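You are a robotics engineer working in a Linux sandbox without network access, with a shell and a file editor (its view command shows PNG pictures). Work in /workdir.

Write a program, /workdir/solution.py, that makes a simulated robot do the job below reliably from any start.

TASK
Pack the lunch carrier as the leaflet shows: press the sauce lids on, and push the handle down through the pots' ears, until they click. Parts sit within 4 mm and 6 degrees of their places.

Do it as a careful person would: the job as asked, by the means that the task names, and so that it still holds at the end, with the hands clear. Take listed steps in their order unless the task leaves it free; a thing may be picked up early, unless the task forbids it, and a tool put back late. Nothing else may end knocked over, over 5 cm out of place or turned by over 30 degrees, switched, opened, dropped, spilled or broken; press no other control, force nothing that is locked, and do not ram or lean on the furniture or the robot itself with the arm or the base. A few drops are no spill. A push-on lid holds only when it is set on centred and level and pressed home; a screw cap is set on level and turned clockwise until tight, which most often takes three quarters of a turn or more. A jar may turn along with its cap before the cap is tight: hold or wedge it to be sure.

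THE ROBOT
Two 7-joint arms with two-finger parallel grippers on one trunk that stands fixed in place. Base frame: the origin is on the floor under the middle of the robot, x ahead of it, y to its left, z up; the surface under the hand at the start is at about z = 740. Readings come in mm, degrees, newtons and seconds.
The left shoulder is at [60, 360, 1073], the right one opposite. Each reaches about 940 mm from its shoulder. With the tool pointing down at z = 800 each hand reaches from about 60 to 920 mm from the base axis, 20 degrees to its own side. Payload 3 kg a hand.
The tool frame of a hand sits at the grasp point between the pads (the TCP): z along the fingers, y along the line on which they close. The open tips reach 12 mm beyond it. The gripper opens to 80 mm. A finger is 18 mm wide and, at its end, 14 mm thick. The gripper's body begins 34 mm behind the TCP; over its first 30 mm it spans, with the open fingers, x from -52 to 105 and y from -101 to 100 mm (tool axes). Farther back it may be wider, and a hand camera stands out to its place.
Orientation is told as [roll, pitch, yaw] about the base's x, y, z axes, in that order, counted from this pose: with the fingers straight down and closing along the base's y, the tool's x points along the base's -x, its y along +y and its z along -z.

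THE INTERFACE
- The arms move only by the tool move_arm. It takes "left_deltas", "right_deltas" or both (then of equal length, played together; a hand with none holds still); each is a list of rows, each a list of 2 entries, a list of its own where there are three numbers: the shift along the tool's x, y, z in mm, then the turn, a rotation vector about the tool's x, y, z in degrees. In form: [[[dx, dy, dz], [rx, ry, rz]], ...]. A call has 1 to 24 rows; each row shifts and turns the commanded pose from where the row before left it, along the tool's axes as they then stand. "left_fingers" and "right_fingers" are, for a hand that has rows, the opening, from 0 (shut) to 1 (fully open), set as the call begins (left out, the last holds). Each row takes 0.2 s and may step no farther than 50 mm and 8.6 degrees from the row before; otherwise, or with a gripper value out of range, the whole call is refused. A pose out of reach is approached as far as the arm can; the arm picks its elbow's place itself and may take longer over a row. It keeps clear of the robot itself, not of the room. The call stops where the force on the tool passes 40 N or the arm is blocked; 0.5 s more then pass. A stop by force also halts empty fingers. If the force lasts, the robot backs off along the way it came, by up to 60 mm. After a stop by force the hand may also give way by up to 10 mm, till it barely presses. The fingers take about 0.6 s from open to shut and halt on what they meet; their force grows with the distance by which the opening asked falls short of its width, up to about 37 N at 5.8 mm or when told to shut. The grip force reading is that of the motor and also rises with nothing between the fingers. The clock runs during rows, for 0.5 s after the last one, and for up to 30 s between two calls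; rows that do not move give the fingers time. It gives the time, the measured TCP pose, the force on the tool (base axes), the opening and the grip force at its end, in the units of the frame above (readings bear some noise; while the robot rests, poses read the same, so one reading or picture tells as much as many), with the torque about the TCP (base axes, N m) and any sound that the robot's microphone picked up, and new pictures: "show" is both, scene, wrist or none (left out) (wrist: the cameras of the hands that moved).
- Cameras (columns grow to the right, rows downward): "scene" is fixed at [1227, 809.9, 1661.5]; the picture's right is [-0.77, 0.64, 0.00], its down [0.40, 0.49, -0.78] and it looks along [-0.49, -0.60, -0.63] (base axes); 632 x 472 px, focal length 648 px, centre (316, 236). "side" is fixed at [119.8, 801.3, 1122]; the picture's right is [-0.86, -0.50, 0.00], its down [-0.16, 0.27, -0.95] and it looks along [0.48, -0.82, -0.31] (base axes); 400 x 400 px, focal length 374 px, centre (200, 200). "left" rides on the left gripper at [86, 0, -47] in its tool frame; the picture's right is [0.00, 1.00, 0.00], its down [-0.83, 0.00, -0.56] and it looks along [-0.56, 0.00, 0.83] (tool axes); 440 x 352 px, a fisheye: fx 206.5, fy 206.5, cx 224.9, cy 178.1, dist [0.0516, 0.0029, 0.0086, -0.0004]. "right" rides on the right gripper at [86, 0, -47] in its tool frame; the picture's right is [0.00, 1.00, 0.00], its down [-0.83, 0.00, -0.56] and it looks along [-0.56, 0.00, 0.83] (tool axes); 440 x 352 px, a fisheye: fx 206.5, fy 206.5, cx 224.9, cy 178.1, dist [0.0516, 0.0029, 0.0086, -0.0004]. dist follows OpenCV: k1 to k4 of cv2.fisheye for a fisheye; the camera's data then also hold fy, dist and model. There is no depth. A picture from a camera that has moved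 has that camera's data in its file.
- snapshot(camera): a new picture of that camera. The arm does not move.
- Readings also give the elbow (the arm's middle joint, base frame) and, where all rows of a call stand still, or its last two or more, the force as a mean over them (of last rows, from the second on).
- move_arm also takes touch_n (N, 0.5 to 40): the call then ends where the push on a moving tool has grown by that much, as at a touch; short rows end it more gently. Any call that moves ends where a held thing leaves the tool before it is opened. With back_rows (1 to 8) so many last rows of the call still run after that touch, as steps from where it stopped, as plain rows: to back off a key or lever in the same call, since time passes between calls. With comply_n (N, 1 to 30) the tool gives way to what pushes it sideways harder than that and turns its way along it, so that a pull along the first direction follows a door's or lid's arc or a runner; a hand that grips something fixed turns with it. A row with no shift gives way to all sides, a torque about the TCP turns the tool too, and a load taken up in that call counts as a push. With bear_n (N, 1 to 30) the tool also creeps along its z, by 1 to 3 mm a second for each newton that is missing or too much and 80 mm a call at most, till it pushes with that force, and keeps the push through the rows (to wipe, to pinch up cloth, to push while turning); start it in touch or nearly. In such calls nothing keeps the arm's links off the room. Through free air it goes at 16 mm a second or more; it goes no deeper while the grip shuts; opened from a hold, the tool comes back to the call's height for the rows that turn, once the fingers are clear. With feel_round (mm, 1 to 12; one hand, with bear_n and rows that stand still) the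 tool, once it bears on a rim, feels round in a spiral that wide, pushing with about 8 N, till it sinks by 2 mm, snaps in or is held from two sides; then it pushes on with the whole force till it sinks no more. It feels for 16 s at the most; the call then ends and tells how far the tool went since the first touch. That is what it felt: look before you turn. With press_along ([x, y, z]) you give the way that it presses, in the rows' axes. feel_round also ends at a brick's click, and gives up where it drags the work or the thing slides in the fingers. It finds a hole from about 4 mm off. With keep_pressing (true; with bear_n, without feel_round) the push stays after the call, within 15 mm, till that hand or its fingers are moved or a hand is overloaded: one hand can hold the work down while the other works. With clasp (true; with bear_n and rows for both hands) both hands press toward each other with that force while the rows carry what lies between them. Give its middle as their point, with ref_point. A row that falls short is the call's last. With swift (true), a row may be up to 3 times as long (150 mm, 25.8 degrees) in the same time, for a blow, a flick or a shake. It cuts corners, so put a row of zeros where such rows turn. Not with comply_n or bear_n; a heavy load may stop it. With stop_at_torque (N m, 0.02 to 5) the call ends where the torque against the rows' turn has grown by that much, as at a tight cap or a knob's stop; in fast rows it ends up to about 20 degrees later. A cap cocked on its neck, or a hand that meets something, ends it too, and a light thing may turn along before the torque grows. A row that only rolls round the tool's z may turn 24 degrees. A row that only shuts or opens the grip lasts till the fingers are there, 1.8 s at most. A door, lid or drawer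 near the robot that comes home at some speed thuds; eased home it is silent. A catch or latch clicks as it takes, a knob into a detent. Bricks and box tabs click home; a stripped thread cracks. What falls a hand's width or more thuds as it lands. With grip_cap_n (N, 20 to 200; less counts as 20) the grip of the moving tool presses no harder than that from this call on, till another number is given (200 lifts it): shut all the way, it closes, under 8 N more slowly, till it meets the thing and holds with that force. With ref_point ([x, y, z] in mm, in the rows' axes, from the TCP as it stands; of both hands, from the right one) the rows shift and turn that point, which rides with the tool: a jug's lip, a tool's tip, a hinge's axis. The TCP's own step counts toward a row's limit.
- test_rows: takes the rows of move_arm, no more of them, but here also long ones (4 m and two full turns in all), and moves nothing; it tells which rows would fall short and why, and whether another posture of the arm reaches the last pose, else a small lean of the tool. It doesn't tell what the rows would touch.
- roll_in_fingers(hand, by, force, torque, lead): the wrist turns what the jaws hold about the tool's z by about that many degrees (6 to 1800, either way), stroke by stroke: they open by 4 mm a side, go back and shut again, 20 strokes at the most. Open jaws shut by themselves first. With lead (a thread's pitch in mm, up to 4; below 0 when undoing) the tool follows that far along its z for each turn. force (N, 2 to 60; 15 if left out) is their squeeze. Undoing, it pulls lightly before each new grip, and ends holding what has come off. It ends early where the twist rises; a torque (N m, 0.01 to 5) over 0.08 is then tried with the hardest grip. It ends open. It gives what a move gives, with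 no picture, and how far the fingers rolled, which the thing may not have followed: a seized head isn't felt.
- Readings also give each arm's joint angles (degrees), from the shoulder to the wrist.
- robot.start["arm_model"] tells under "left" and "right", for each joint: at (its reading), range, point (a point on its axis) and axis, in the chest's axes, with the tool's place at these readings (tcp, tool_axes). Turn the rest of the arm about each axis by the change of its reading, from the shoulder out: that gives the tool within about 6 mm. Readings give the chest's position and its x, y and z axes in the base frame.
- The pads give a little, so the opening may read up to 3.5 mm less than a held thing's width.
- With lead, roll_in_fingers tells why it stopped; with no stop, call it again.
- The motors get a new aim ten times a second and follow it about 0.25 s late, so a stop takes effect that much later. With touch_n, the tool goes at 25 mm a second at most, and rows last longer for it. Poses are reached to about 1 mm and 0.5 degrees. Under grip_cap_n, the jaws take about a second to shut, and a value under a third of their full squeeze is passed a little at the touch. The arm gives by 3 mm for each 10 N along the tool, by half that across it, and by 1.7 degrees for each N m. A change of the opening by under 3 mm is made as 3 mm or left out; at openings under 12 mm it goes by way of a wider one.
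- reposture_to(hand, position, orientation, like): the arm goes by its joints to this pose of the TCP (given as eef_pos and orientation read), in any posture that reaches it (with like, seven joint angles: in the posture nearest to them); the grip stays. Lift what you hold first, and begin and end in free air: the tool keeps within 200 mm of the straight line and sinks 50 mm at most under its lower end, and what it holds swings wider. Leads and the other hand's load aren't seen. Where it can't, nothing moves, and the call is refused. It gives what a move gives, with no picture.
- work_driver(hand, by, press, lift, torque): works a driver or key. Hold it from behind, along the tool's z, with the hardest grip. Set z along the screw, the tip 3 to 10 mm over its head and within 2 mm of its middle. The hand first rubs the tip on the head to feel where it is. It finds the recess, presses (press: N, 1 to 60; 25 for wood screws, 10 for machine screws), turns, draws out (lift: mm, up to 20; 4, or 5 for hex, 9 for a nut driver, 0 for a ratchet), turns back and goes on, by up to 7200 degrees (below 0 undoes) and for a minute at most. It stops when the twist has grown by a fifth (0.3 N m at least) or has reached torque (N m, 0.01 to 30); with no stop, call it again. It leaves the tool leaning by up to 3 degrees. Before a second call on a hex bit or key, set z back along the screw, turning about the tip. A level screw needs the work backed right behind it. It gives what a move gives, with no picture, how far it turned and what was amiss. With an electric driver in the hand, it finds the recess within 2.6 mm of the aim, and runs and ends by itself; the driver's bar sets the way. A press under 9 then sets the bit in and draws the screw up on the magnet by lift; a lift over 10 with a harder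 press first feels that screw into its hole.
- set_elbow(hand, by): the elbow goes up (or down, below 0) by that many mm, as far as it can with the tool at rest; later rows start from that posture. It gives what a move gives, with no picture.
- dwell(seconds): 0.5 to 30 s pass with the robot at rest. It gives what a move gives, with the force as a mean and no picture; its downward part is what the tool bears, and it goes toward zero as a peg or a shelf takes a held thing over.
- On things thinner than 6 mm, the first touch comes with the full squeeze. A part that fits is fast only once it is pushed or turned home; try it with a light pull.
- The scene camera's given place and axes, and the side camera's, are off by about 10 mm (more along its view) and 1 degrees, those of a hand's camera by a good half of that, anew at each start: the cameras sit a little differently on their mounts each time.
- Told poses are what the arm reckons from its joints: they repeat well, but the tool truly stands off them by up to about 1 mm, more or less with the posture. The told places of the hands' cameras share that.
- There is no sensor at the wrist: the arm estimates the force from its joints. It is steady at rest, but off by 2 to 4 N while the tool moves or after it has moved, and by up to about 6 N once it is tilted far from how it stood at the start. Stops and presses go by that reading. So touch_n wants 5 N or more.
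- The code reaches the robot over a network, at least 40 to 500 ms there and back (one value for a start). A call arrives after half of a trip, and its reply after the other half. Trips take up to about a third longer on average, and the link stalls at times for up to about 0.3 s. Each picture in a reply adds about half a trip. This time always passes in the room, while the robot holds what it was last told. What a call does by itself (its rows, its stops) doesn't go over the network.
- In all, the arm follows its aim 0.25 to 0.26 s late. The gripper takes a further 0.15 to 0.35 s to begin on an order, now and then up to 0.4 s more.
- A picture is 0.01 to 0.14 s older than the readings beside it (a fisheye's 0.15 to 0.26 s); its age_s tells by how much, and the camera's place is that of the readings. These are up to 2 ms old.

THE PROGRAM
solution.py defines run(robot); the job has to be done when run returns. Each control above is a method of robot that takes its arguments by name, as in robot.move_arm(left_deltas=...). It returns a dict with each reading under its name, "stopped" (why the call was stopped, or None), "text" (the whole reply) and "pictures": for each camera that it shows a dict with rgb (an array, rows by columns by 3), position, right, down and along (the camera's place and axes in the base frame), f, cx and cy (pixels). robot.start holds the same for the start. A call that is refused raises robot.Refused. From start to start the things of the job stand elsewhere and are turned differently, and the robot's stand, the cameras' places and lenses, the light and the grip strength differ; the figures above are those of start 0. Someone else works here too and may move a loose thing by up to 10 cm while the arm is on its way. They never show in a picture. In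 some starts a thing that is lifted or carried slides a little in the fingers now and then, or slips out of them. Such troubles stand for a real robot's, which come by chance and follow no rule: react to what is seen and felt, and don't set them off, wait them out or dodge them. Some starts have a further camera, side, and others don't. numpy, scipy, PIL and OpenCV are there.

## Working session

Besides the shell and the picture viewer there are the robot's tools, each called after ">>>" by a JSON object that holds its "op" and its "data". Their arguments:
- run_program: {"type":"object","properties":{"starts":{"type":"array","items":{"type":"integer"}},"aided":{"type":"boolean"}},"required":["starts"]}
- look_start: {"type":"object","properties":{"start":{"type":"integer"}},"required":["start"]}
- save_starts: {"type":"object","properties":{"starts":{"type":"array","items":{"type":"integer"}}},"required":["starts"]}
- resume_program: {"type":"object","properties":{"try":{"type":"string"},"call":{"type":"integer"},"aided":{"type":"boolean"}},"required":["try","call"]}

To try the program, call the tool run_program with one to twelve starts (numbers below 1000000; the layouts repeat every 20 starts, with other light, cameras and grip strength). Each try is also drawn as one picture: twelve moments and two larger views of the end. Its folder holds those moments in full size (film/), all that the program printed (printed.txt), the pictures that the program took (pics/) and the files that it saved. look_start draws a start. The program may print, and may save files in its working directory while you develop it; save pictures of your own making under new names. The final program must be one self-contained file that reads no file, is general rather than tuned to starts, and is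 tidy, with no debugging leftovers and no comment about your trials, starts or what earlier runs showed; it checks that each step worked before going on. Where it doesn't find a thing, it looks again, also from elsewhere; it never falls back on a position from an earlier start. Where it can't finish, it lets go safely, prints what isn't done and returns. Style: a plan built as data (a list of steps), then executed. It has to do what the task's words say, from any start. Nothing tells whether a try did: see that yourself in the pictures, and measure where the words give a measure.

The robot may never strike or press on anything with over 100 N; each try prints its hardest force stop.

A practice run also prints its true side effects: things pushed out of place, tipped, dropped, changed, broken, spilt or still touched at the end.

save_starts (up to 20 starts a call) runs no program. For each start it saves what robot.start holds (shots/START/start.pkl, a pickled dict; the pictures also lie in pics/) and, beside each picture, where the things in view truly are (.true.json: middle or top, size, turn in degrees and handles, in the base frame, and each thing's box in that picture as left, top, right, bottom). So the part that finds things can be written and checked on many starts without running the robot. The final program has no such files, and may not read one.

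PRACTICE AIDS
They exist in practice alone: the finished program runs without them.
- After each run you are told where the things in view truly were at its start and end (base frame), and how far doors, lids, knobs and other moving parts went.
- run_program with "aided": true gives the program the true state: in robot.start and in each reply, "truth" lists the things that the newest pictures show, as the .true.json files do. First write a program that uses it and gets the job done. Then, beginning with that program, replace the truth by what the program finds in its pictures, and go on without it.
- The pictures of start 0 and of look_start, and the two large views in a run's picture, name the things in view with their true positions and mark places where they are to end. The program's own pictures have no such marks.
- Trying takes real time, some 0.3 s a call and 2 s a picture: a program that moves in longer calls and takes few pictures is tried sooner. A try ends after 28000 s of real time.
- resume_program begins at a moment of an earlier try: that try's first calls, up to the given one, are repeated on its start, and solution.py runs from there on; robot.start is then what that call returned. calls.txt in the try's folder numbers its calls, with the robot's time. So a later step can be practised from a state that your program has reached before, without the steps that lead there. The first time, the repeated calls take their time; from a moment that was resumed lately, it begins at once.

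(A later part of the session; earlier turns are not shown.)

```bash
cd /workdir; ls; ls dev dev/src; cat dev/src/*.py
```

```text
__pycache__
dev
pics
runs
shots
solution.py
start0
v
dev:
base.py
cal1.py
cal2.py
camlib.py
colstat.py
devlog.py
exp1.py
meas1.py
mk.sh
mont.py
mounts.pkl
off.py
src

dev/src:
10_geometry.py
20_view.py
40_hand.py
import cv2
import numpy as np
from scipy.optimize import least_squares
from scipy.spatial.transform import Rotation

UP = np.array([0.0, 0.0, 1.0])
DOWN_POSE = np.diag([-1.0, 1.0, -1.0])


def vec(*values):
    return np.array(values, float)


def unit(v):
    return v / np.maximum(np.linalg.norm(v, axis=-1, keepdims=True), 1e-9)


def heading(degrees):
    """Level unit vector(s) at this angle from the base's x."""
    a = np.radians(degrees)
    return np.stack([np.cos(a), np.sin(a), np.zeros_like(a)], -1)


def bearing(v):
    return float(np.degrees(np.arctan2(v[1], v[0])))


def wrap(degrees, period=360.0):
    return (degrees + period / 2) % period - period / 2


def turn(rotation_vector):
    """Rotation matrix of a rotation vector given in degrees."""
    return Rotation.from_rotvec(np.asarray(rotation_vector, float), degrees=True).as_matrix()


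def turn_of(matrix):
    return Rotation.from_matrix(matrix).as_rotvec(degrees=True)


def angle_between(a, b):
    return float(np.degrees(np.arccos(np.clip(unit(a) @ unit(b), -1, 1))))


def swing(a, b):
    """The least rotation that takes direction a to direction b."""
    return turn(unit(np.cross(a, b)) * angle_between(a, b))


def attitude(yaw=0.0, pitch=0.0, roll=0.0):
    """Tool axes for an orientation as the robot tells it."""
    return Rotation.from_euler("xyz", [roll, pitch, yaw], degrees=True).as_matrix() @ DOWN_POSE


def flat_distance(a, b):
    return float(np.hypot(a[0] - b[0], a[1] - b[1]))


# ---------------------------------------------------------------- pictures

class View:
    """One picture of a hand's fisheye camera, with the tool's pose at that moment."""

    def __init__(self, picture, tcp, tool, gap, lens):
        self.lens, self.tcp, self.tool, self.gap = lens, tcp, tool, gap
        self.raw = cv2.GaussianBlur(picture["rgb"].astype(np.float32), (0, 0), 0.7)
        u, _, vt = np.linalg.svd(np.stack([picture[k] for k in ("right", "down", "along")], 1))
        self.told_axes, self.told_place = u @ vt, np.array(picture["position"], float)
        self.focal = vec(picture["f"], picture["fy"])
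        self.centre = vec(picture["cx"], picture["cy"])
        self.dist = np.array(picture["dist"], float)
        self.remount(lens.mount)

    def remount(self, mount):
        """Applies a correction of the camera's seat: a shift and a turn in its own axes."""
        self.place = self.told_place + self.told_axes @ mount[:3]
        self.axes = self.told_axes @ turn(mount[3:6])

    def project(self, points):
        q = (points - self.place) @ self.axes
        off = np.hypot(q[..., 0], q[..., 1])
        angle = np.arctan2(off, q[..., 2])
        bent = angle * np.polyval(np.append(self.dist[::-1], 1.0), np.minimum(angle, 1.4) ** 2)
        return self.centre + self.focal * q[..., :2] * (bent / np.maximum(off, 1e-9))[..., None]

    def sees(self, points, margin=3.0):
        """Which points are in the picture and not behind the hand's own fingers or body."""
        uv = self.project(points)
        height, width = self.raw.shape[:2]
        seen = (uv > 2).all(-1) & (uv[..., 0] < width - 3) & (uv[..., 1] < height - 3)
        seen &= np.linalg.norm(uv - self.centre, axis=-1) < 1.08 * self.focal[0]
        eye, q = (self.place - self.tcp) @ self.tool, (points - self.tcp) @ self.tool
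        for x in (21.0, 9.0, 0.0, -9.0):
            part = (eye[0] - x) / np.maximum(eye[0] - q[..., 0], 1e-6)
            y, z = (eye[k] + part * (q[..., k] - eye[k]) for k in (1, 2))
            if x > 10:
                hidden = z < -32 + margin
            else:
                out = np.abs(y) - self.gap / 2
                hidden = (z < 12 + margin) & (out > -margin) & (out < 18 - 0.35 * z + margin)
            seen &= ~(hidden & (part < 1))
        return seen

    def pixels(self, uv):
        """White-balanced colours at these picture places."""
        flat = uv.reshape(-1, uv.shape[-2], 2).astype(np.float32)
        rgb = cv2.remap(self.raw, flat, None, cv2.INTER_LINEAR, borderMode=cv2.BORDER_REPLICATE)
        return rgb.reshape(uv.shape[:-1] + (3,)) * self.lens.gain + 1.0

    def colours(self, points):
        return self.pixels(self.project(points))


class Lens:
    """What is known of one hand's camera: its true seat and its colour balance."""

    WOOD = vec(140, 104, 69)

    def __init__(self):
        self.mount = np.zeros(6)
        self.gain = np.ones(3, np.float32)

    def balance(self, views):
        rgb = np.concatenate([v.raw[:240].reshape(-1, 3) for v in views]) + 1
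        r, g, b = rgb.T
        wood = (g > 0.5 * r) & (g < 0.9 * r) & (b > 0.3 * g) & (b < 0.72 * g) & (r > 45)
        if wood.sum() > 2000:
            self.gain = (self.WOOD / np.median(rgb[wood], 0)).astype(np.float32)


def brightness(rgb):
    return rgb.mean(-1)


class Edges:
    """Edge points found near a model's outline in one view.

    The outline is (points, tangents, outward directions); `feature` maps colours to a value
    that falls when the edge is crossed outward.
    """

    def __init__(self, view, outline, feature, reach, least, margin=3.0):
        points, tangents, outward = outline
        uv = view.project(points)
        along = view.project(points + 0.5 * tangents) - uv
        normal = unit(np.stack([along[:, 1], -along[:, 0]], -1))
        normal *= np.sign(((view.project(points + 0.5 * outward) - uv) * normal).sum(-1))[:, None]
        steps = np.arange(-reach - 1.5, reach + 1.6, 0.5)
        line = uv[:, None] + steps[None, :, None] * normal[:, None]
        side = unit(along)[:, None]
        value = feature(sum(view.pixels(line + k * side) for k in (-1, 0, 1)) / 3)
        fall, steps = value[:, :-4] - value[:, 4:], steps[2:-2]
        k = 1 + np.argmax((fall * (1 - 0.5 * (steps / (reach + 1)) ** 2))[:, 1:-1], 1)
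        before, peak, after = (fall[np.arange(len(k)), k + j] for j in (-1, 0, 1))
        fine = np.clip(0.5 * (before - after) / np.minimum(before - 2 * peak + after, -1e-6), -1, 1)
        self.view, self.normal = view, normal
        self.found = uv + (steps[k] + 0.5 * fine)[:, None] * normal
        self.visible = view.sees(points, margin)
        self.good = self.visible & (peak > least)

    def misfit(self, points):
        """Pixels by which the outline lies outside the edges found; 0 where there is none."""
        return ((self.view.project(points) - self.found) * self.normal).sum(-1) * self.good


def circle(centre, radius, axis=UP, count=72):
    outward = heading(np.arange(count) * 360.0 / count) @ swing(UP, axis).T
    return centre + radius * outward, np.cross(axis, outward), outward


# ---------------------------------------------------------------- arms

STILL_ROW = [[0.0, 0.0, 0.0], [0.0, 0.0, 0.0]]


class Hand:
    """One arm with its gripper and camera, moved by absolute poses."""

    def __init__(self, robot, name, shared):
        self.robot, self.name, self.shared = robot, name, shared
        self.side = 1 if name == "left" else -1
        self.shoulder = vec(60, 360 * self.side, 1073)
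        self.lens = Lens()
        self.aim, self.aim_tool = self.tcp, self.tool

    def reading(self, key):
        return self.shared["reply"][f"{self.name}_{key}"]

    @property
    def tcp(self):
        return vec(*self.reading("eef_pos"))

    @property
    def tool(self):
        roll, pitch, yaw = self.reading("orientation")
        return attitude(yaw, pitch, roll)

    @property
    def gap(self):
        return float(self.reading("finger_gap"))

    @property
    def force(self):
        return vec(*self.reading("force"))

    def stretch(self, tcp, tool):
        """Distance from the shoulder to the wrist that this pose asks for."""
        flange = tcp - 207 * tool[:, 2] - self.shoulder
        outward = unit(flange - (flange @ tool[:, 2]) * tool[:, 2])
        return float(np.linalg.norm(flange - 88 * outward))

    def lean_and_yaw(self, tcp, tool):
        """The tool's lean from straight down, and its yaw within the last joint's travel."""
        lean = swing(-UP, tool[:, 2])
        middle = bearing(tcp - self.shoulder) - 45 * self.side
        return turn_of(lean), middle + wrap(bearing(-(lean.T @ tool)[:, 0]) - middle)

    def twist(self, tcp, tool):
        """How far the last joint stands from the middle of its travel."""
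        middle = bearing(tcp - self.shoulder) - 45 * self.side
        return abs(self.lean_and_yaw(tcp, tool)[1] - middle)

    def reaches(self, tcp, tool, stretch=700):
        return 300 < self.stretch(tcp, tool) < stretch and self.twist(tcp, tool) < 152

    def call(self, rows, **options):
        reply = self.robot.move_arm(**{f"{self.name}_deltas": rows}, **options)
        self.shared["reply"] = reply
        self.shared["heard"] += reply["text"].lower().count("click")
        return reply

    def rows_to(self, tcp, tool, step):
        """Rows from the present aim to a pose, easing in and out; the aim moves there."""
        lean0, yaw0 = self.lean_and_yaw(self.aim, self.aim_tool)
        lean1, yaw1 = self.lean_and_yaw(tcp, tool)
        spin = np.linalg.norm(lean1 - lean0) + abs(yaw1 - yaw0)
        count = max(1, int(np.ceil(max(np.linalg.norm(tcp - self.aim) / step, spin / min(8.2, step / 2)))))
        shares = np.array([0.3, 0.7] + [1.0] * (count - 1) + [0.7, 0.3]) if count > 2 else np.ones(count)
        rows, start = [], self.aim
        for s in np.cumsum(shares) / shares.sum():
            place = start + s * (tcp - start)
            axes = turn(lean0 + s * (lean1 - lean0)) @ attitude(yaw0 + s * (yaw1 - yaw0))
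            rows.append([((place - self.aim) @ self.aim_tool).tolist(), turn_of(self.aim_tool.T @ axes).tolist()])
            self.aim, self.aim_tool = place, axes
        return rows

    def move(self, *path, tool=None, step=40.0, gap=None, rest=0, show=False, **options):
        """Goes through the places of `path`, turning to `tool` on the first leg.

        Returns why the move was stopped, or None.
        """
        rows = []
        for place in path:
            rows += self.rows_to(vec(*place), self.aim_tool if tool is None else tool, step)
        rows += [STILL_ROW] * (2 if show else rest)
        if gap is not None:
            options[f"{self.name}_fingers"] = float(np.clip(gap / 80.0, 0, 1))
        while rows:
            batch, rows = rows[:24], rows[24:]
            reply = self.call(batch, **options, **({"show": "wrist"} if show and not rows else {}))
            if reply["stopped"]:
                break
        if reply["stopped"] or "bear_n" in options or np.linalg.norm(self.aim - self.tcp) > 8:
            self.aim, self.aim_tool = self.tcp, self.tool
        return reply["stopped"]

    def settle(self, tcp, within=0.6):
        """Takes out the small error that friction leaves after a move through free air."""
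        for _ in range(3):
            error = tcp - self.tcp
            if np.linalg.norm(error) < within:
                break
            self.move(self.aim + 0.8 * error, rest=1)

    def fingers(self, gap, **options):
        self.move(gap=gap, rest=5, **options)

    def view(self):
        """The picture that came with the last move, or else a new one."""
        if self.name not in (self.shared["reply"].get("pictures") or {}):
            self.move(show=True)
        return View(self.shared["reply"]["pictures"][self.name], self.tcp, self.tool, self.gap, self.lens)
```

```bash
cd /workdir; cat dev/devlog.py dev/off.py dev/exp1.py dev/mk.sh dev/mont.py; cat dev/cal1.py; ls runs runs/005_start0 runs/005_start0/pics | head -100
```

```text
_LOG=open('log.txt','w')
def log(*a):
    np.set_printoptions(precision=1,suppress=True,linewidth=200)
    print(*a,file=_LOG,flush=True)
_call=Hand.call
_N=[0]
def _logged(self,rows,**o):
    r=_call(self,rows,**o); _N[0]+=1; h=self.name
    known=('t','chest','left_','right_','pictures','text','stopped','truth')
    extra=[l for l in r['text'].split('\n') if not l.startswith(('t:','chest','left_','right_')) and 'allow a turn' not in l]
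    log(f"   #{_N[0]} {h[0]} t{r['t']} n{len(rows)}",{k.replace(h+'_',''):(round(v,2) if isinstance(v,float) else v) for k,v in o.items()} or '',r[h+'_eef_pos'],r[h+'_orientation'],'F',r[h+'_force'],'g',r[h+'_finger_gap'],r[h+'_grasp_force'],*(['J',np.round(r[h+'_joint angles']).astype(int)] if abs(self.tool[2,2])<.8 else []),*extra)
    return r
Hand.call=_logged
# offline helpers
import glob, json, os, sys, pickle, numpy as np, cv2
import camlib
src=''.join(open(f).read() for f in sorted(glob.glob('/workdir/dev/src/*.py')))
exec(compile(src,'sol','exec'),globals())
np.set_printoptions(precision=2,suppress=True,linewidth=200)
CAM_AXES=np.array([[0,1,0],[-np.cos(np.radians(34.3)),0,-np.sin(np.radians(34.3))],[-np.sin(np.radians(34.3)),0,np.cos(np.radians(34.3))]]).T
def mkview(pic,lens,gap=80):
    if isinstance(pic,str): pic=camlib.load_pic(pic)
    tool=camlib.axes(pic)@CAM_AXES.T
    return View(pic,pic['position']-tool@np.array([86.4,0,-47.3]),tool,gap,lens)
def run_views(run,hand,lens):
    run=glob.glob(f'/workdir/runs/{run}')[0]
    return [mkview(f,lens) for f in sorted(glob.glob(f'{run}/pics/*_{hand}.png'))]
def canvas(v,sc=2): return cv2.resize(np.clip(v.raw*v.lens.gain,0,255).astype(np.uint8),None,fx=sc,fy=sc,interpolation=cv2.INTER_CUBIC)
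def dots(im,uv,col,sc=2,r=1):
    for p in np.asarray(uv).reshape(-1,2):
        if np.all(np.abs(p)<5000): cv2.circle(im,(int(round(((p[0]+.5)*sc-.5)*16)),int(round(((p[1]+.5)*sc-.5)*16))),int(r*16),col,-1,cv2.LINE_AA,4)
def montage(name,ims,cols):
    h=max(i.shape[0] for i in ims); w=max(i.shape[1] for i in ims)
    ims=[cv2.copyMakeBorder(i,0,h-i.shape[0],0,w-i.shape[1],cv2.BORDER_CONSTANT) for i in ims]
    while len(ims)%cols: ims.append(np.zeros_like(ims[0]))
    camlib.save(f'/workdir/v/{name}.png',np.vstack([np.hstack(ims[i:i+cols]) for i in range(0,len(ims),cols)]))
def plane(v,o,ex,ey,w,h,res,grid=10):
    gx,gy=np.meshgrid(np.arange(-w/2,w/2,res),np.arange(-h/2,h/2,res))
    im=np.clip(v.colours(np.asarray(o,float)+gx[...,None]*np.asarray(ex)+gy[...,None]*np.asarray(ey)),0,255).astype(np.uint8).copy()
    if grid:
        for g in np.arange(-(w//2//grid)*grid,w/2+1,grid):
            for k in np.arange(-(h//2//grid)*grid,h/2+1,grid):
                cv2.circle(im,(int(round((g+w/2)/res)),int(round((k+h/2)/res))),2 if (g==0 or k==0) else 1,(0,255,255),-1)
    return im
def top(v,o,w,h,res,grid=10): return plane(v,o,[0,1,0],[1,0,0],w,h,res,grid)

def run(robot):
    sh={'reply':robot.start,'heard':0}
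    R,L=Hand(robot,'right',sh),Hand(robot,'left',sh)
    def truth(name):
        r=robot.snapshot(camera='scene'); _N[0]+=1
        return [t for t in r['truth'] if name in t['name']]
    def show(name):
        log('TRUTH',[(t['name'][:6],t['centre'],t['yaw'],t['tilt']) for t in truth(name)])
    T=robot.start['truth']
    get=lambda n:[vec(*t['centre']) for t in T if n in t['name']]
    B=get('blue')[0]
    L.move((480,480,1050))
    def food(name,base,tipz,gripoff):
        for p,a in zip(sorted(get(name),key=lambda p:p[0]),(45,135,-135,-45)):
            out=heading(a)
            # camera on the outer side unless the joint forbids
            cands=[(attitude(a+180)@turn([0,-10,0]),-10),(attitude(a)@turn([0,10,0]),10)]
            cands=[(turn(np.cross(out,UP)*10)@attitude(a+k),k) for k in (180,0)]
            Q,k=[c for c in cands if R.twist(B,c[0])<150][0]
            rel=attitude(a+k).T@Q
            P=attitude(0)@rel
            g=p+UP*(10-gripoff)
            R.move([*g[:2],900],tool=P,gap=56); R.move(g,step=25,rest=1); R.fingers(0,grip_cap_n=20)
            w=R.gap
            R.move([*g[:2],920]); t=B+out*35.5; t[2]=base+tipz+10
            R.move([*t[:2],base+100],tool=Q); R.move([*t[:2],t[2]+35],rest=1); R.settle(vec(*t[:2],t[2]+35))
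            R.move(t,step=10,touch_n=6,rest=1); R.fingers(w+4); R.move([*t[:2],base+110],step=20,show=True)
        show(name)
    food('potato',748,24.5,3)
    def pot(name,base):
        p=get(name)[0]; g=p+vec(-64,0,0); g[2]=798-8
        P=attitude(90)
        R.move([*R.aim[:2],930]); R.move([*g[:2],930],tool=P,gap=30); R.move(g,step=25,rest=1); R.fingers(0,grip_cap_n=200)
        R.move([*g[:2],base+42+25],show=True); show(name)
        t=B+vec(-64,0,0); R.move([*t[:2],base+42+25],rest=1); R.settle(vec(*t[:2],base+42+25)); show(name)
        R.move([*t[:2],base+42-8],step=4,touch_n=7,rest=1); R.fingers(20); R.move([*t[:2],base+130],show=True); show('pot')
    pot('yellow',795)
    food('corn',795,24.5,-3)
    pot('green',842)
    R.move((500,-400,1050),tool=attitude(0))
    for name in ('chilli','sauce cup lid'):
      for p,sg in zip(sorted(get(name),key=lambda p:p[1]),(-1,1)):
        if name!='chilli' and sg==1: continue
        out=vec(0,sg,0); Q=turn(np.cross(out,UP)*(8 if name=='chilli' else 0))@attitude(-90); P=attitude(0)@attitude(-90).T@Q
        g=p+UP*(10+(3 if name=='chilli' else -2))
        L.move([*L.aim[:2],960]); L.move([*g[:2],960],tool=P,gap=66); L.move(g,step=25,rest=1); L.fingers(0,grip_cap_n=20); w=L.gap
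        L.move([*g[:2],940]); t=B+out*30; t[2]=842+3+(g[2]-748)+(0 if name=='chilli' else 21)
        L.move([*t[:2],940],tool=Q); L.move([*t[:2],t[2]+30],rest=1); L.settle(vec(*t[:2],t[2]+30))
        L.move(t-UP*4,step=4,touch_n=7,rest=1); L.fingers(w+4); L.move([*t[:2],950],step=20,show=True); show(name)
        if name!='chilli':
            L.move([*t[:2],900],gap=0); L.fingers(0); L.move([*t[:2],870],step=4,touch_n=6,rest=1)
            for f in (10,15,20,25,30):
                L.move(rest=6,bear_n=f)
            L.move([*t[:2],950],show=True); show(name)
#!/bin/bash
# mk.sh [extra files]: build solution.py
cd /workdir/dev; cat src/*.py "$@" > /workdir/solution.py; python3 -m py_compile /workdir/solution.py
import sys,cv2,numpy as np,glob
# usage: mont.py out run cols scale n1 n2 ...
out,run,cols,sc=sys.argv[1],sys.argv[2],int(sys.argv[3]),float(sys.argv[4])
run=glob.glob(f'/workdir/runs/{run}*')[0]
ims=[]
for n in sys.argv[5:]:
    f=glob.glob(f'{run}/pics/{n.zfill(3) if n.isdigit() else n}*.png')[0]
    im=cv2.resize(cv2.imread(f),(int(440*sc),int(352*sc)),interpolation=cv2.INTER_CUBIC)
    cv2.putText(im,n,(5,20),0,.7,(0,255,255),2); ims.append(im)
while len(ims)%cols: ims.append(np.zeros_like(ims[0]))
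cv2.imwrite(f'/workdir/v/{out}.png',np.vstack([np.hstack(ims[i:i+cols]) for i in range(0,len(ims),cols)]))
from off import *
def cal(views,pots,free,R0=63,verbose=False):
    # x: mount6, pots6, z, R, f scale, cx, cy, pixel bias
    x=np.r_[np.zeros(6),np.ravel(pots),798,R0,0,0,0,0]
    sig=np.r_[[20]*3,[2]*3,[50]*6,[1e-3]*6]
    for k,(i,s) in dict(z=(12,10),R=(13,5),f=(14,5),cx=(15,5),cy=(16,5),b=(17,2)).items():
        if k in free: sig[i]=s
    if 'fix' in free: sig[6:12]=1e-3
    x0=x.copy()
    def setv(x):
        for v in views: v.remount(x[:6]); v.focal=vec(206.5,206.5)+x[14]; v.centre=vec(224.9,178.1)+x[15:17]
    def outl(x,j): return circle(vec(x[6+2*j],x[7+2*j],x[12]),x[13])
    for reach in (14,10,6,4,3,2,2):
        setv(x)
        E=[(j,Edges(v,outl(x,j),brightness,reach,12,margin=6)) for v in views for j in range(3)]
        def res(x):
            setv(x); P=[outl(x,j)[0] for j in range(3)]
            return np.concatenate([(e.misfit(P[j])+x[17])[e.good] for j,e in E]+[(x-x0)/sig])
        r=least_squares(res,x,loss='cauchy',f_scale=max(.4,reach/6),x_scale=np.minimum(sig,1),max_nfev=12); x=r.x
    setv(x)
    return x,np.median(np.abs(r.fun)),E
if __name__=='__main__':
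  for s in (0,3,8,14):
    T=camlib.truth(s); pots=[t['centre'][:2] for t in T if 'pot' in t['name'].split()]
    for h in ('right','left'):
        L=Lens(); V=run_views(f'004_start{s}',h,L)[1:]; L.balance(V)
        for free in (['z','R','b'],['z','R','b','f','cx','cy']):
            x,m,E=cal(V,pots,free)
            print(s,h,x[:6],'pots',x[6:12]-np.ravel(pots),x[12:],round(m,3))
runs:
002_start14
003_start0
004_start0
004_start14
004_start3
004_start8
005_start0

runs/005_start0:
calls.txt
film
film.png
log.txt
pics
printed.txt
solution.py

runs/005_start0/pics:
000_left.json
000_left.png
000_right.json
000_right.png
000_scene.json
000_scene.png
000_side.json
000_side.png
013_right.json
013_right.png
028_right.json
028_right.png
042_right.json
042_right.png
058_right.json
058_right.png
060_scene.json
060_scene.png
066_right.json
066_right.png
067_scene.json
067_scene.png
073_scene.json
073_scene.png
076_right.json
076_right.png
078_scene.json
078_scene.png
092_right.json
092_right.png
105_right.json
105_right.png
119_right.json
119_right.png
131_right.json
131_right.png
132_scene.json
132_scene.png
137_right.json
137_right.png
138_scene.json
138_scene.png
141_scene.json
141_scene.png
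144_right.json
144_right.png
145_scene.json
145_scene.png
158_left.json
158_left.png
160_scene.json
160_scene.png
174_left.json
174_left.png
175_scene.json
175_scene.png
186_left.json
186_left.png
187_scene.json
187_scene.png
196_left.json
196_left.png
197_scene.json
197_scene.png
```

```bash
cd /workdir; python3 dev/mont.py a 005_start0 4 1 13 28 42 58 66 76 92 105 119 131 137 144 158 174 186 196; sed -n 1,80p runs/005_start0/log.txt | cut -c1-260
```

```text
   #1 l t2.3 n8  [479.8, 480.3, 1049.5] [-0.1, 0.0, 0.0] F [0.4, 1.8, 1.2] g 79.9 0.0
   #2 r t5.0 n9 {'fingers': 0.7} [467.6, -328.5, 901.0] [-0.1, -9.9, 0.0] F [0.7, 0.3, 0.9] g 55.9 0.0
   #3 r t7.8 n10  [467.9, -328.9, 771.8] [-0.1, -9.9, 0.0] F [-0.7, 1.9, 1.1] g 55.9 0.1
   #4 r t10.6 n5 {'grip_cap_n': 20, 'fingers': 0.0} [467.8, -328.9, 771.6] [-0.1, -9.8, 0.0] F [-0.7, 1.8, 1.1] g 37.3 18.3
   #5 r t12.9 n7  [467.9, -329.3, 920.3] [-0.1, -9.8, 0.0] F [0.5, -1.4, 0.2] g 37.3 17.9
   #6 r t16.3 n13  [664.8, -24.5, 847.7] [0.1, -10.0, 44.8] F [0.7, 1.3, 1.2] g 37.3 17.7
   #7 r t17.5 n2  [665.2, -24.4, 817.6] [0.1, -10.1, 44.7] F [0.6, -0.7, 1.3] g 37.3 17.6
   #8 r t20.2 n8 {'touch_n': 6} [665.3, -24.5, 784.0] [0.1, -10.1, 44.7] F [0.6, 0.0, 3.6] g 37.3 17.8
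   #9 r t22.4 n5 {'fingers': 0.52} [665.3, -24.8, 784.1] [-0.1, -10.1, 44.7] F [1.7, -1.1, 4.5] g 41.3 0.1
   #10 r t25.1 n9 {'show': 'wrist'} [665.0, -24.8, 858.5] [0.1, -10.1, 44.7] F [0.7, 0.5, 0.7] g 41.3 0.1
   #11 r t28.3 n11 {'fingers': 0.7} [646.4, -175.3, 900.4] [0.0, 9.7, -0.1] F [2.0, 0.4, -1.3] g 56.4 0.2
   #12 r t31.3 n10  [647.2, -175.0, 772.7] [0.4, 10.0, 0.0] F [0.3, -1.8, 5.9] g 55.9 0.1
   #13 r t34.4 n5 {'grip_cap_n': 20, 'fingers': 0.0} [646.6, -174.5, 771.1] [0.0, 10.1, -0.1] F [0.4, -0.2, 1.2] g 37.3 17.8
   #14 r t36.6 n7  [646.1, -175.1, 920.2] [0.0, 10.1, -0.1] F [1.6, 0.3, 1.1] g 37.3 18.3
   #15 r t39.4 n10  [614.6, -25.0, 848.9] [-0.1, 9.9, -45.0] F [1.3, 0.9, 0.7] g 37.3 18.1
   #16 r t40.7 n2  [614.4, -24.4, 818.0] [-0.1, 9.9, -45.0] F [0.2, -0.6, -0.2] g 37.3 17.9
   #17 r t41.9 n2  [615.2, -25.4, 817.9] [-0.1, 9.9, -45.0] F [-1.1, -1.0, 0.9] g 37.3 18.0
   #18 r t43.2 n2  [614.4, -24.7, 817.6] [-0.1, 9.9, -45.0] F [1.1, 0.3, 0.6] g 37.3 17.9
   #19 r t45.9 n8 {'touch_n': 6} [614.7, -24.4, 784.0] [-0.1, 9.9, -45.0] F [0.3, 1.2, 3.8] g 37.3 18.2
   #20 r t47.9 n5 {'fingers': 0.52} [615.0, -24.5, 783.8] [0.1, 9.9, -45.0] F [2.5, -1.4, 4.6] g 41.3 0.3
   #21 r t50.5 n9 {'show': 'wrist'} [614.5, -25.1, 858.1] [-0.1, 9.9, -45.0] F [-0.3, 0.3, 1.9] g 41.3 0.0
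   #22 r t53.5 n10 {'fingers': 0.7} [746.1, -167.7, 899.9] [-0.1, 10.0, -0.2] F [-0.5, -0.1, 1.0] g 56.2 0.0
   #23 r t56.4 n10  [750.0, -163.1, 784.1] [-1.2, 9.3, -0.3] F [-0.8, 2.5, 21.3] g 55.6 0.2
   #24 r t59.5 n5 {'grip_cap_n': 20, 'fingers': 0.0} [746.3, -167.0, 772.1] [-0.3, 10.1, -0.1] F [0.5, -1.3, -0.3] g 37.0 17.3
   #25 r t61.8 n7  [747.3, -167.9, 919.7] [0.1, 10.2, -0.1] F [0.5, -0.2, 0.9] g 37.0 17.4
   #26 r t64.6 n10  [615.1, -75.6, 847.8] [0.2, 9.5, 44.9] F [0.7, -0.4, 0.3] g 37.0 17.2
   #27 r t65.9 n2  [615.5, -75.7, 817.2] [0.2, 9.5, 44.8] F [0.7, -0.3, -0.1] g 37.0 17.4
   #28 r t67.1 n2  [614.7, -74.9, 817.6] [0.2, 9.5, 44.8] F [1.5, -0.4, 0.0] g 37.0 17.4
   #29 r t68.8 n8 {'touch_n': 6} [615.3, -74.5, 808.9] [0.1, 9.5, 44.8] F [2.5, 2.6, 2.4] g 37.0 16.9 stopped in row 4 (right hand): the force on the tool changed by as much as was asked; the commanded pose now lies on the row's line, as far along as the tool 
   #30 r t70.7 n5 {'fingers': 0.51} [615.2, -75.4, 808.6] [-0.1, 9.6, 44.8] F [1.6, -0.8, 3.3] g 41.3 0.0
   #31 r t73.1 n8 {'show': 'wrist'} [615.3, -75.6, 857.6] [0.1, 9.5, 44.9] F [1.6, -1.0, 0.2] g 41.0 0.1
   #32 r t76.5 n12 {'fingers': 0.7} [822.0, -338.8, 899.8] [0.0, 10.1, 0.4] F [1.3, 0.1, 1.8] g 56.2 0.0
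   #33 r t79.3 n10  [821.3, -338.9, 761.5] [0.0, 10.2, 0.4] F [0.5, -0.5, 1.6] g 56.2 0.1
   #34 r t82.2 n5 {'grip_cap_n': 20, 'fingers': 0.0} [821.3, -339.0, 761.7] [0.0, 10.2, 0.4] F [0.5, -0.4, 1.7] g 37.5 17.4
   #35 r t84.4 n7  [822.4, -338.1, 918.7] [0.0, 10.2, 0.4] F [-0.2, 0.1, 1.1] g 37.5 17.5
   #36 r t89.6 n22  [664.8, -75.1, 847.1] [0.3, 9.8, 135.3] F [-0.1, 1.2, -0.1] g 37.5 17.7
   #37 r t90.9 n2  [664.5, -75.4, 816.0] [0.3, 9.8, 135.2] F [0.7, -0.2, -0.3] g 37.5 18.3
   #38 r t92.1 n2  [665.3, -74.6, 817.2] [0.3, 9.8, 135.2] F [1.8, -0.8, 2.1] g 37.5 18.1
   #39 r t93.3 n2  [664.7, -75.6, 818.1] [0.3, 9.8, 135.1] F [1.3, -0.2, 1.3] g 37.5 17.6
   #40 r t94.6 n2  [665.3, -74.4, 817.2] [0.3, 9.8, 135.2] F [0.1, -0.3, 2.3] g 37.5 17.6
   #41 r t97.3 n8 {'touch_n': 6} [664.8, -75.6, 783.3] [0.4, 9.8, 135.2] F [0.3, -1.5, 5.4] g 37.5 17.5
   #42 r t100.0 n5 {'fingers': 0.52} [665.0, -75.3, 783.8] [0.2, 9.8, 135.1] F [1.3, -0.2, 3.5] g 41.3 0.0
   #43 r t102.6 n9 {'show': 'wrist'} [664.8, -75.1, 857.0] [0.3, 9.8, 135.2] F [-0.5, -0.2, 0.2] g 41.6 0.0
TRUTH [('boiled', [614.0, -75.0, 769.0], 133.0, 0), ('boiled', [665.0, -76.0, 769.0], -48.0, 180), ('boiled', [613.0, -26.0, 769.0], -30.0, 0), ('boiled', [665.0, -20.0, 769.0], 132.0, 0)]
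   #45 r t104.5 n2  [664.9, -75.0, 928.8] [0.3, 9.8, 135.2] F [0.7, 0.1, 0.3] g 41.6 0.0
   #46 r t107.3 n10 {'fingers': 0.38} [618.7, 125.0, 928.3] [0.2, 0.1, 90.2] F [0.4, -0.3, 0.0] g 28.9 0.1
   #47 r t110.2 n10  [618.9, 124.4, 789.5] [0.3, 0.0, 90.3] F [3.4, 0.1, 4.8] g 28.9 0.0
   #48 r t112.4 n5 {'grip_cap_n': 200, 'fingers': 0.0} [617.3, 124.5, 788.7] [0.1, 0.0, 90.4] F [-0.1, 0.6, 1.3] g 3.2 36.9
   #49 r t114.1 n4 {'show': 'wrist'} [618.2, 124.6, 860.7] [0.5, 0.0, 90.3] F [0.8, -0.3, -0.8] g 3.2 36.9
TRUTH [('yellow', [682.0, 124.0, 844.0], -91.0, 1)]
   #51 r t117.3 n9  [576.2, -50.6, 861.2] [0.1, 0.0, 90.3] F [1.2, -0.5, -1.5] g 3.2 37.4
   #52 r t118.7 n2  [575.9, -50.5, 861.2] [0.1, 0.0, 90.3] F [1.2, -0.4, -1.4] g 3.2 36.8
   #53 r t120.0 n2  [575.9, -50.5, 861.5] [0.1, 0.0, 90.3] F [1.1, -0.4, -1.5] g 3.2 37.2
   #54 r t121.2 n2  [575.7, -49.0, 862.9] [0.1, 0.0, 90.3] F [0.5, -0.9, -1.9] g 3.2 36.7
TRUTH [('yellow', [640.0, -49.0, 847.0], -91.0, 1)]
   #56 r t124.7 n13 {'touch_n': 7} [575.7, -49.4, 837.8] [-0.1, 0.4, 90.2] F [1.0, -0.7, 0.2] g 3.2 36.9 stopped in row 11 (right hand): the force on the tool changed by as much as was asked; the commanded pose now lies on the row's line, as far along as the t
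   #57 r t126.9 n5 {'fingers': 0.25} [575.8, -49.5, 837.8] [0.3, 0.1, 90.2] F [1.0, -0.2, 0.4] g 20.2 0.1
   #58 r t129.3 n8 {'show': 'wrist'} [576.4, -51.3, 924.5] [0.3, 0.1, 90.2] F [0.2, -0.7, 0.4] g 20.2 0.1
TRUTH [('blue c', [640.0, -45.0, 773.0], -90.0, 0), ('yellow', [640.0, -49.0, 820.0], -91.0, 4), ('green ', [520.0, 125.0, 773.0], -90.0, 0), ('boiled', [614.0, -75.0, 769.0], 133.0, 0), ('boiled', [665.0, -76.0, 769.0], -48.0, 180), ('boiled', [613.0, -26.0, 
   #60 r t134.1 n16 {'fingers': 0.7} [488.2, -176.7, 900.2] [0.2, -9.6, -0.1] F [1.3, 0.7, 0.6] g 56.4 0.0
   #61 r t136.9 n10  [487.7, -175.2, 773.8] [0.2, -9.5, 0.0] F [-0.2, 1.2, 1.3] g 56.4 0.0
   #62 r t139.7 n5 {'grip_cap_n': 20, 'fingers': 0.0} [487.7, -175.3, 773.8] [0.2, -9.5, 0.0] F [-0.1, 1.1, 1.5] g 35.6 17.6
   #63 r t142.0 n7  [488.3, -176.1, 920.2] [0.3, -9.6, 0.0] F [0.5, 0.4, 2.1] g 35.6 17.8
   #64 r t144.8 n10  [665.5, -26.2, 894.3] [0.6, -10.0, 44.6] F [0.5, -0.8, 1.3] g 35.6 17.9
   #65 r t146.1 n2  [665.0, -26.3, 863.9] [0.6, -10.0, 45.1] F [1.1, -0.8, 1.4] g 35.6 17.7
   #66 r t147.4 n2  [665.6, -25.2, 864.8] [0.6, -10.0, 45.0] F [0.7, 0.0, 0.3] g 35.6 17.3
   #67 r t148.7 n2  [665.1, -24.5, 864.6] [0.6, -10.0, 45.0] F [-0.1, -0.2, -0.2] g 35.6 17.9
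   #68 r t151.3 n8 {'touch_n': 6} [665.6, -25.9, 830.6] [0.4, -10.2, 45.2] F [0.0, 1.5, 5.0] g 35.6 18.1
   #69 r t153.2 n5 {'fingers': 0.49} [665.5, -25.7, 830.4] [0.2, -10.3, 44.8] F [1.8, -0.3, 4.3] g 39.7 0.1
   #70 r t155.9 n9 {'show': 'wrist'} [665.4, -26.4, 904.7] [0.4, -10.2, 44.7] F [1.2, 0.2, 1.6] g 39.7 0.0
   #71 r t159.1 n11 {'fingers': 0.7} [488.7, -244.5, 899.6] [0.5, 10.4, 0.0] F [1.8, 1.1, 1.7] g 55.6 0.0
   #72 r t162.0 n10  [487.5, -243.8, 774.0] [0.5, 10.5, 0.0] F [1.5, -0.2, 0.2] g 55.6 0.1
   #73 r t164.8 n5 {'grip_cap_n': 20, 'fingers': 0.0} [487.5, -243.8, 774.1] [0.5, 10.4, 0.0] F [1.6, -0.2, 0.3] g 35.6 18.5
   #74 r t167.1 n7  [488.1, -244.4, 920.3] [0.5, 10.5, 0.0] F [0.9, 0.1, 0.0] g 35.6 18.0
   #75 r t169.9 n10  [615.1, -26.5, 895.4] [0.2, 10.4, -44.6] F [1.8, 0.0, -0.6] g 35.6 17.9
   #76 r t171.2 n2  [615.1, -25.9, 864.7] [0.2, 10.4, -45.1] F [1.2, -0.3, -0.2] g 35.6 18.2
   #77 r t172.4 n2  [615.2, -26.1, 864.9] [0.2, 10.4, -45.2] F [1.3, -0.1, -0.1] g 35.6 17.7
   #78 r t173.7 n2  [614.7, -24.6, 864.8] [0.2, 10.4, -45.2] F [1.2, 0.0, 0.4] g 35.6 18.2
   #79 r t176.5 n8 {'touch_n': 6} [615.0, -26.0, 830.3] [0.1, 10.4, -45.2] F [0.1, -1.2, 2.0] g 35.6 18.4
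   #80 r t178.7 n5 {'fingers': 0.49} [615.0, -26.0, 830.4] [0.1, 10.4, -45.2] F [-0.4, -0.5, 0.5] g 39.7 0.1
```

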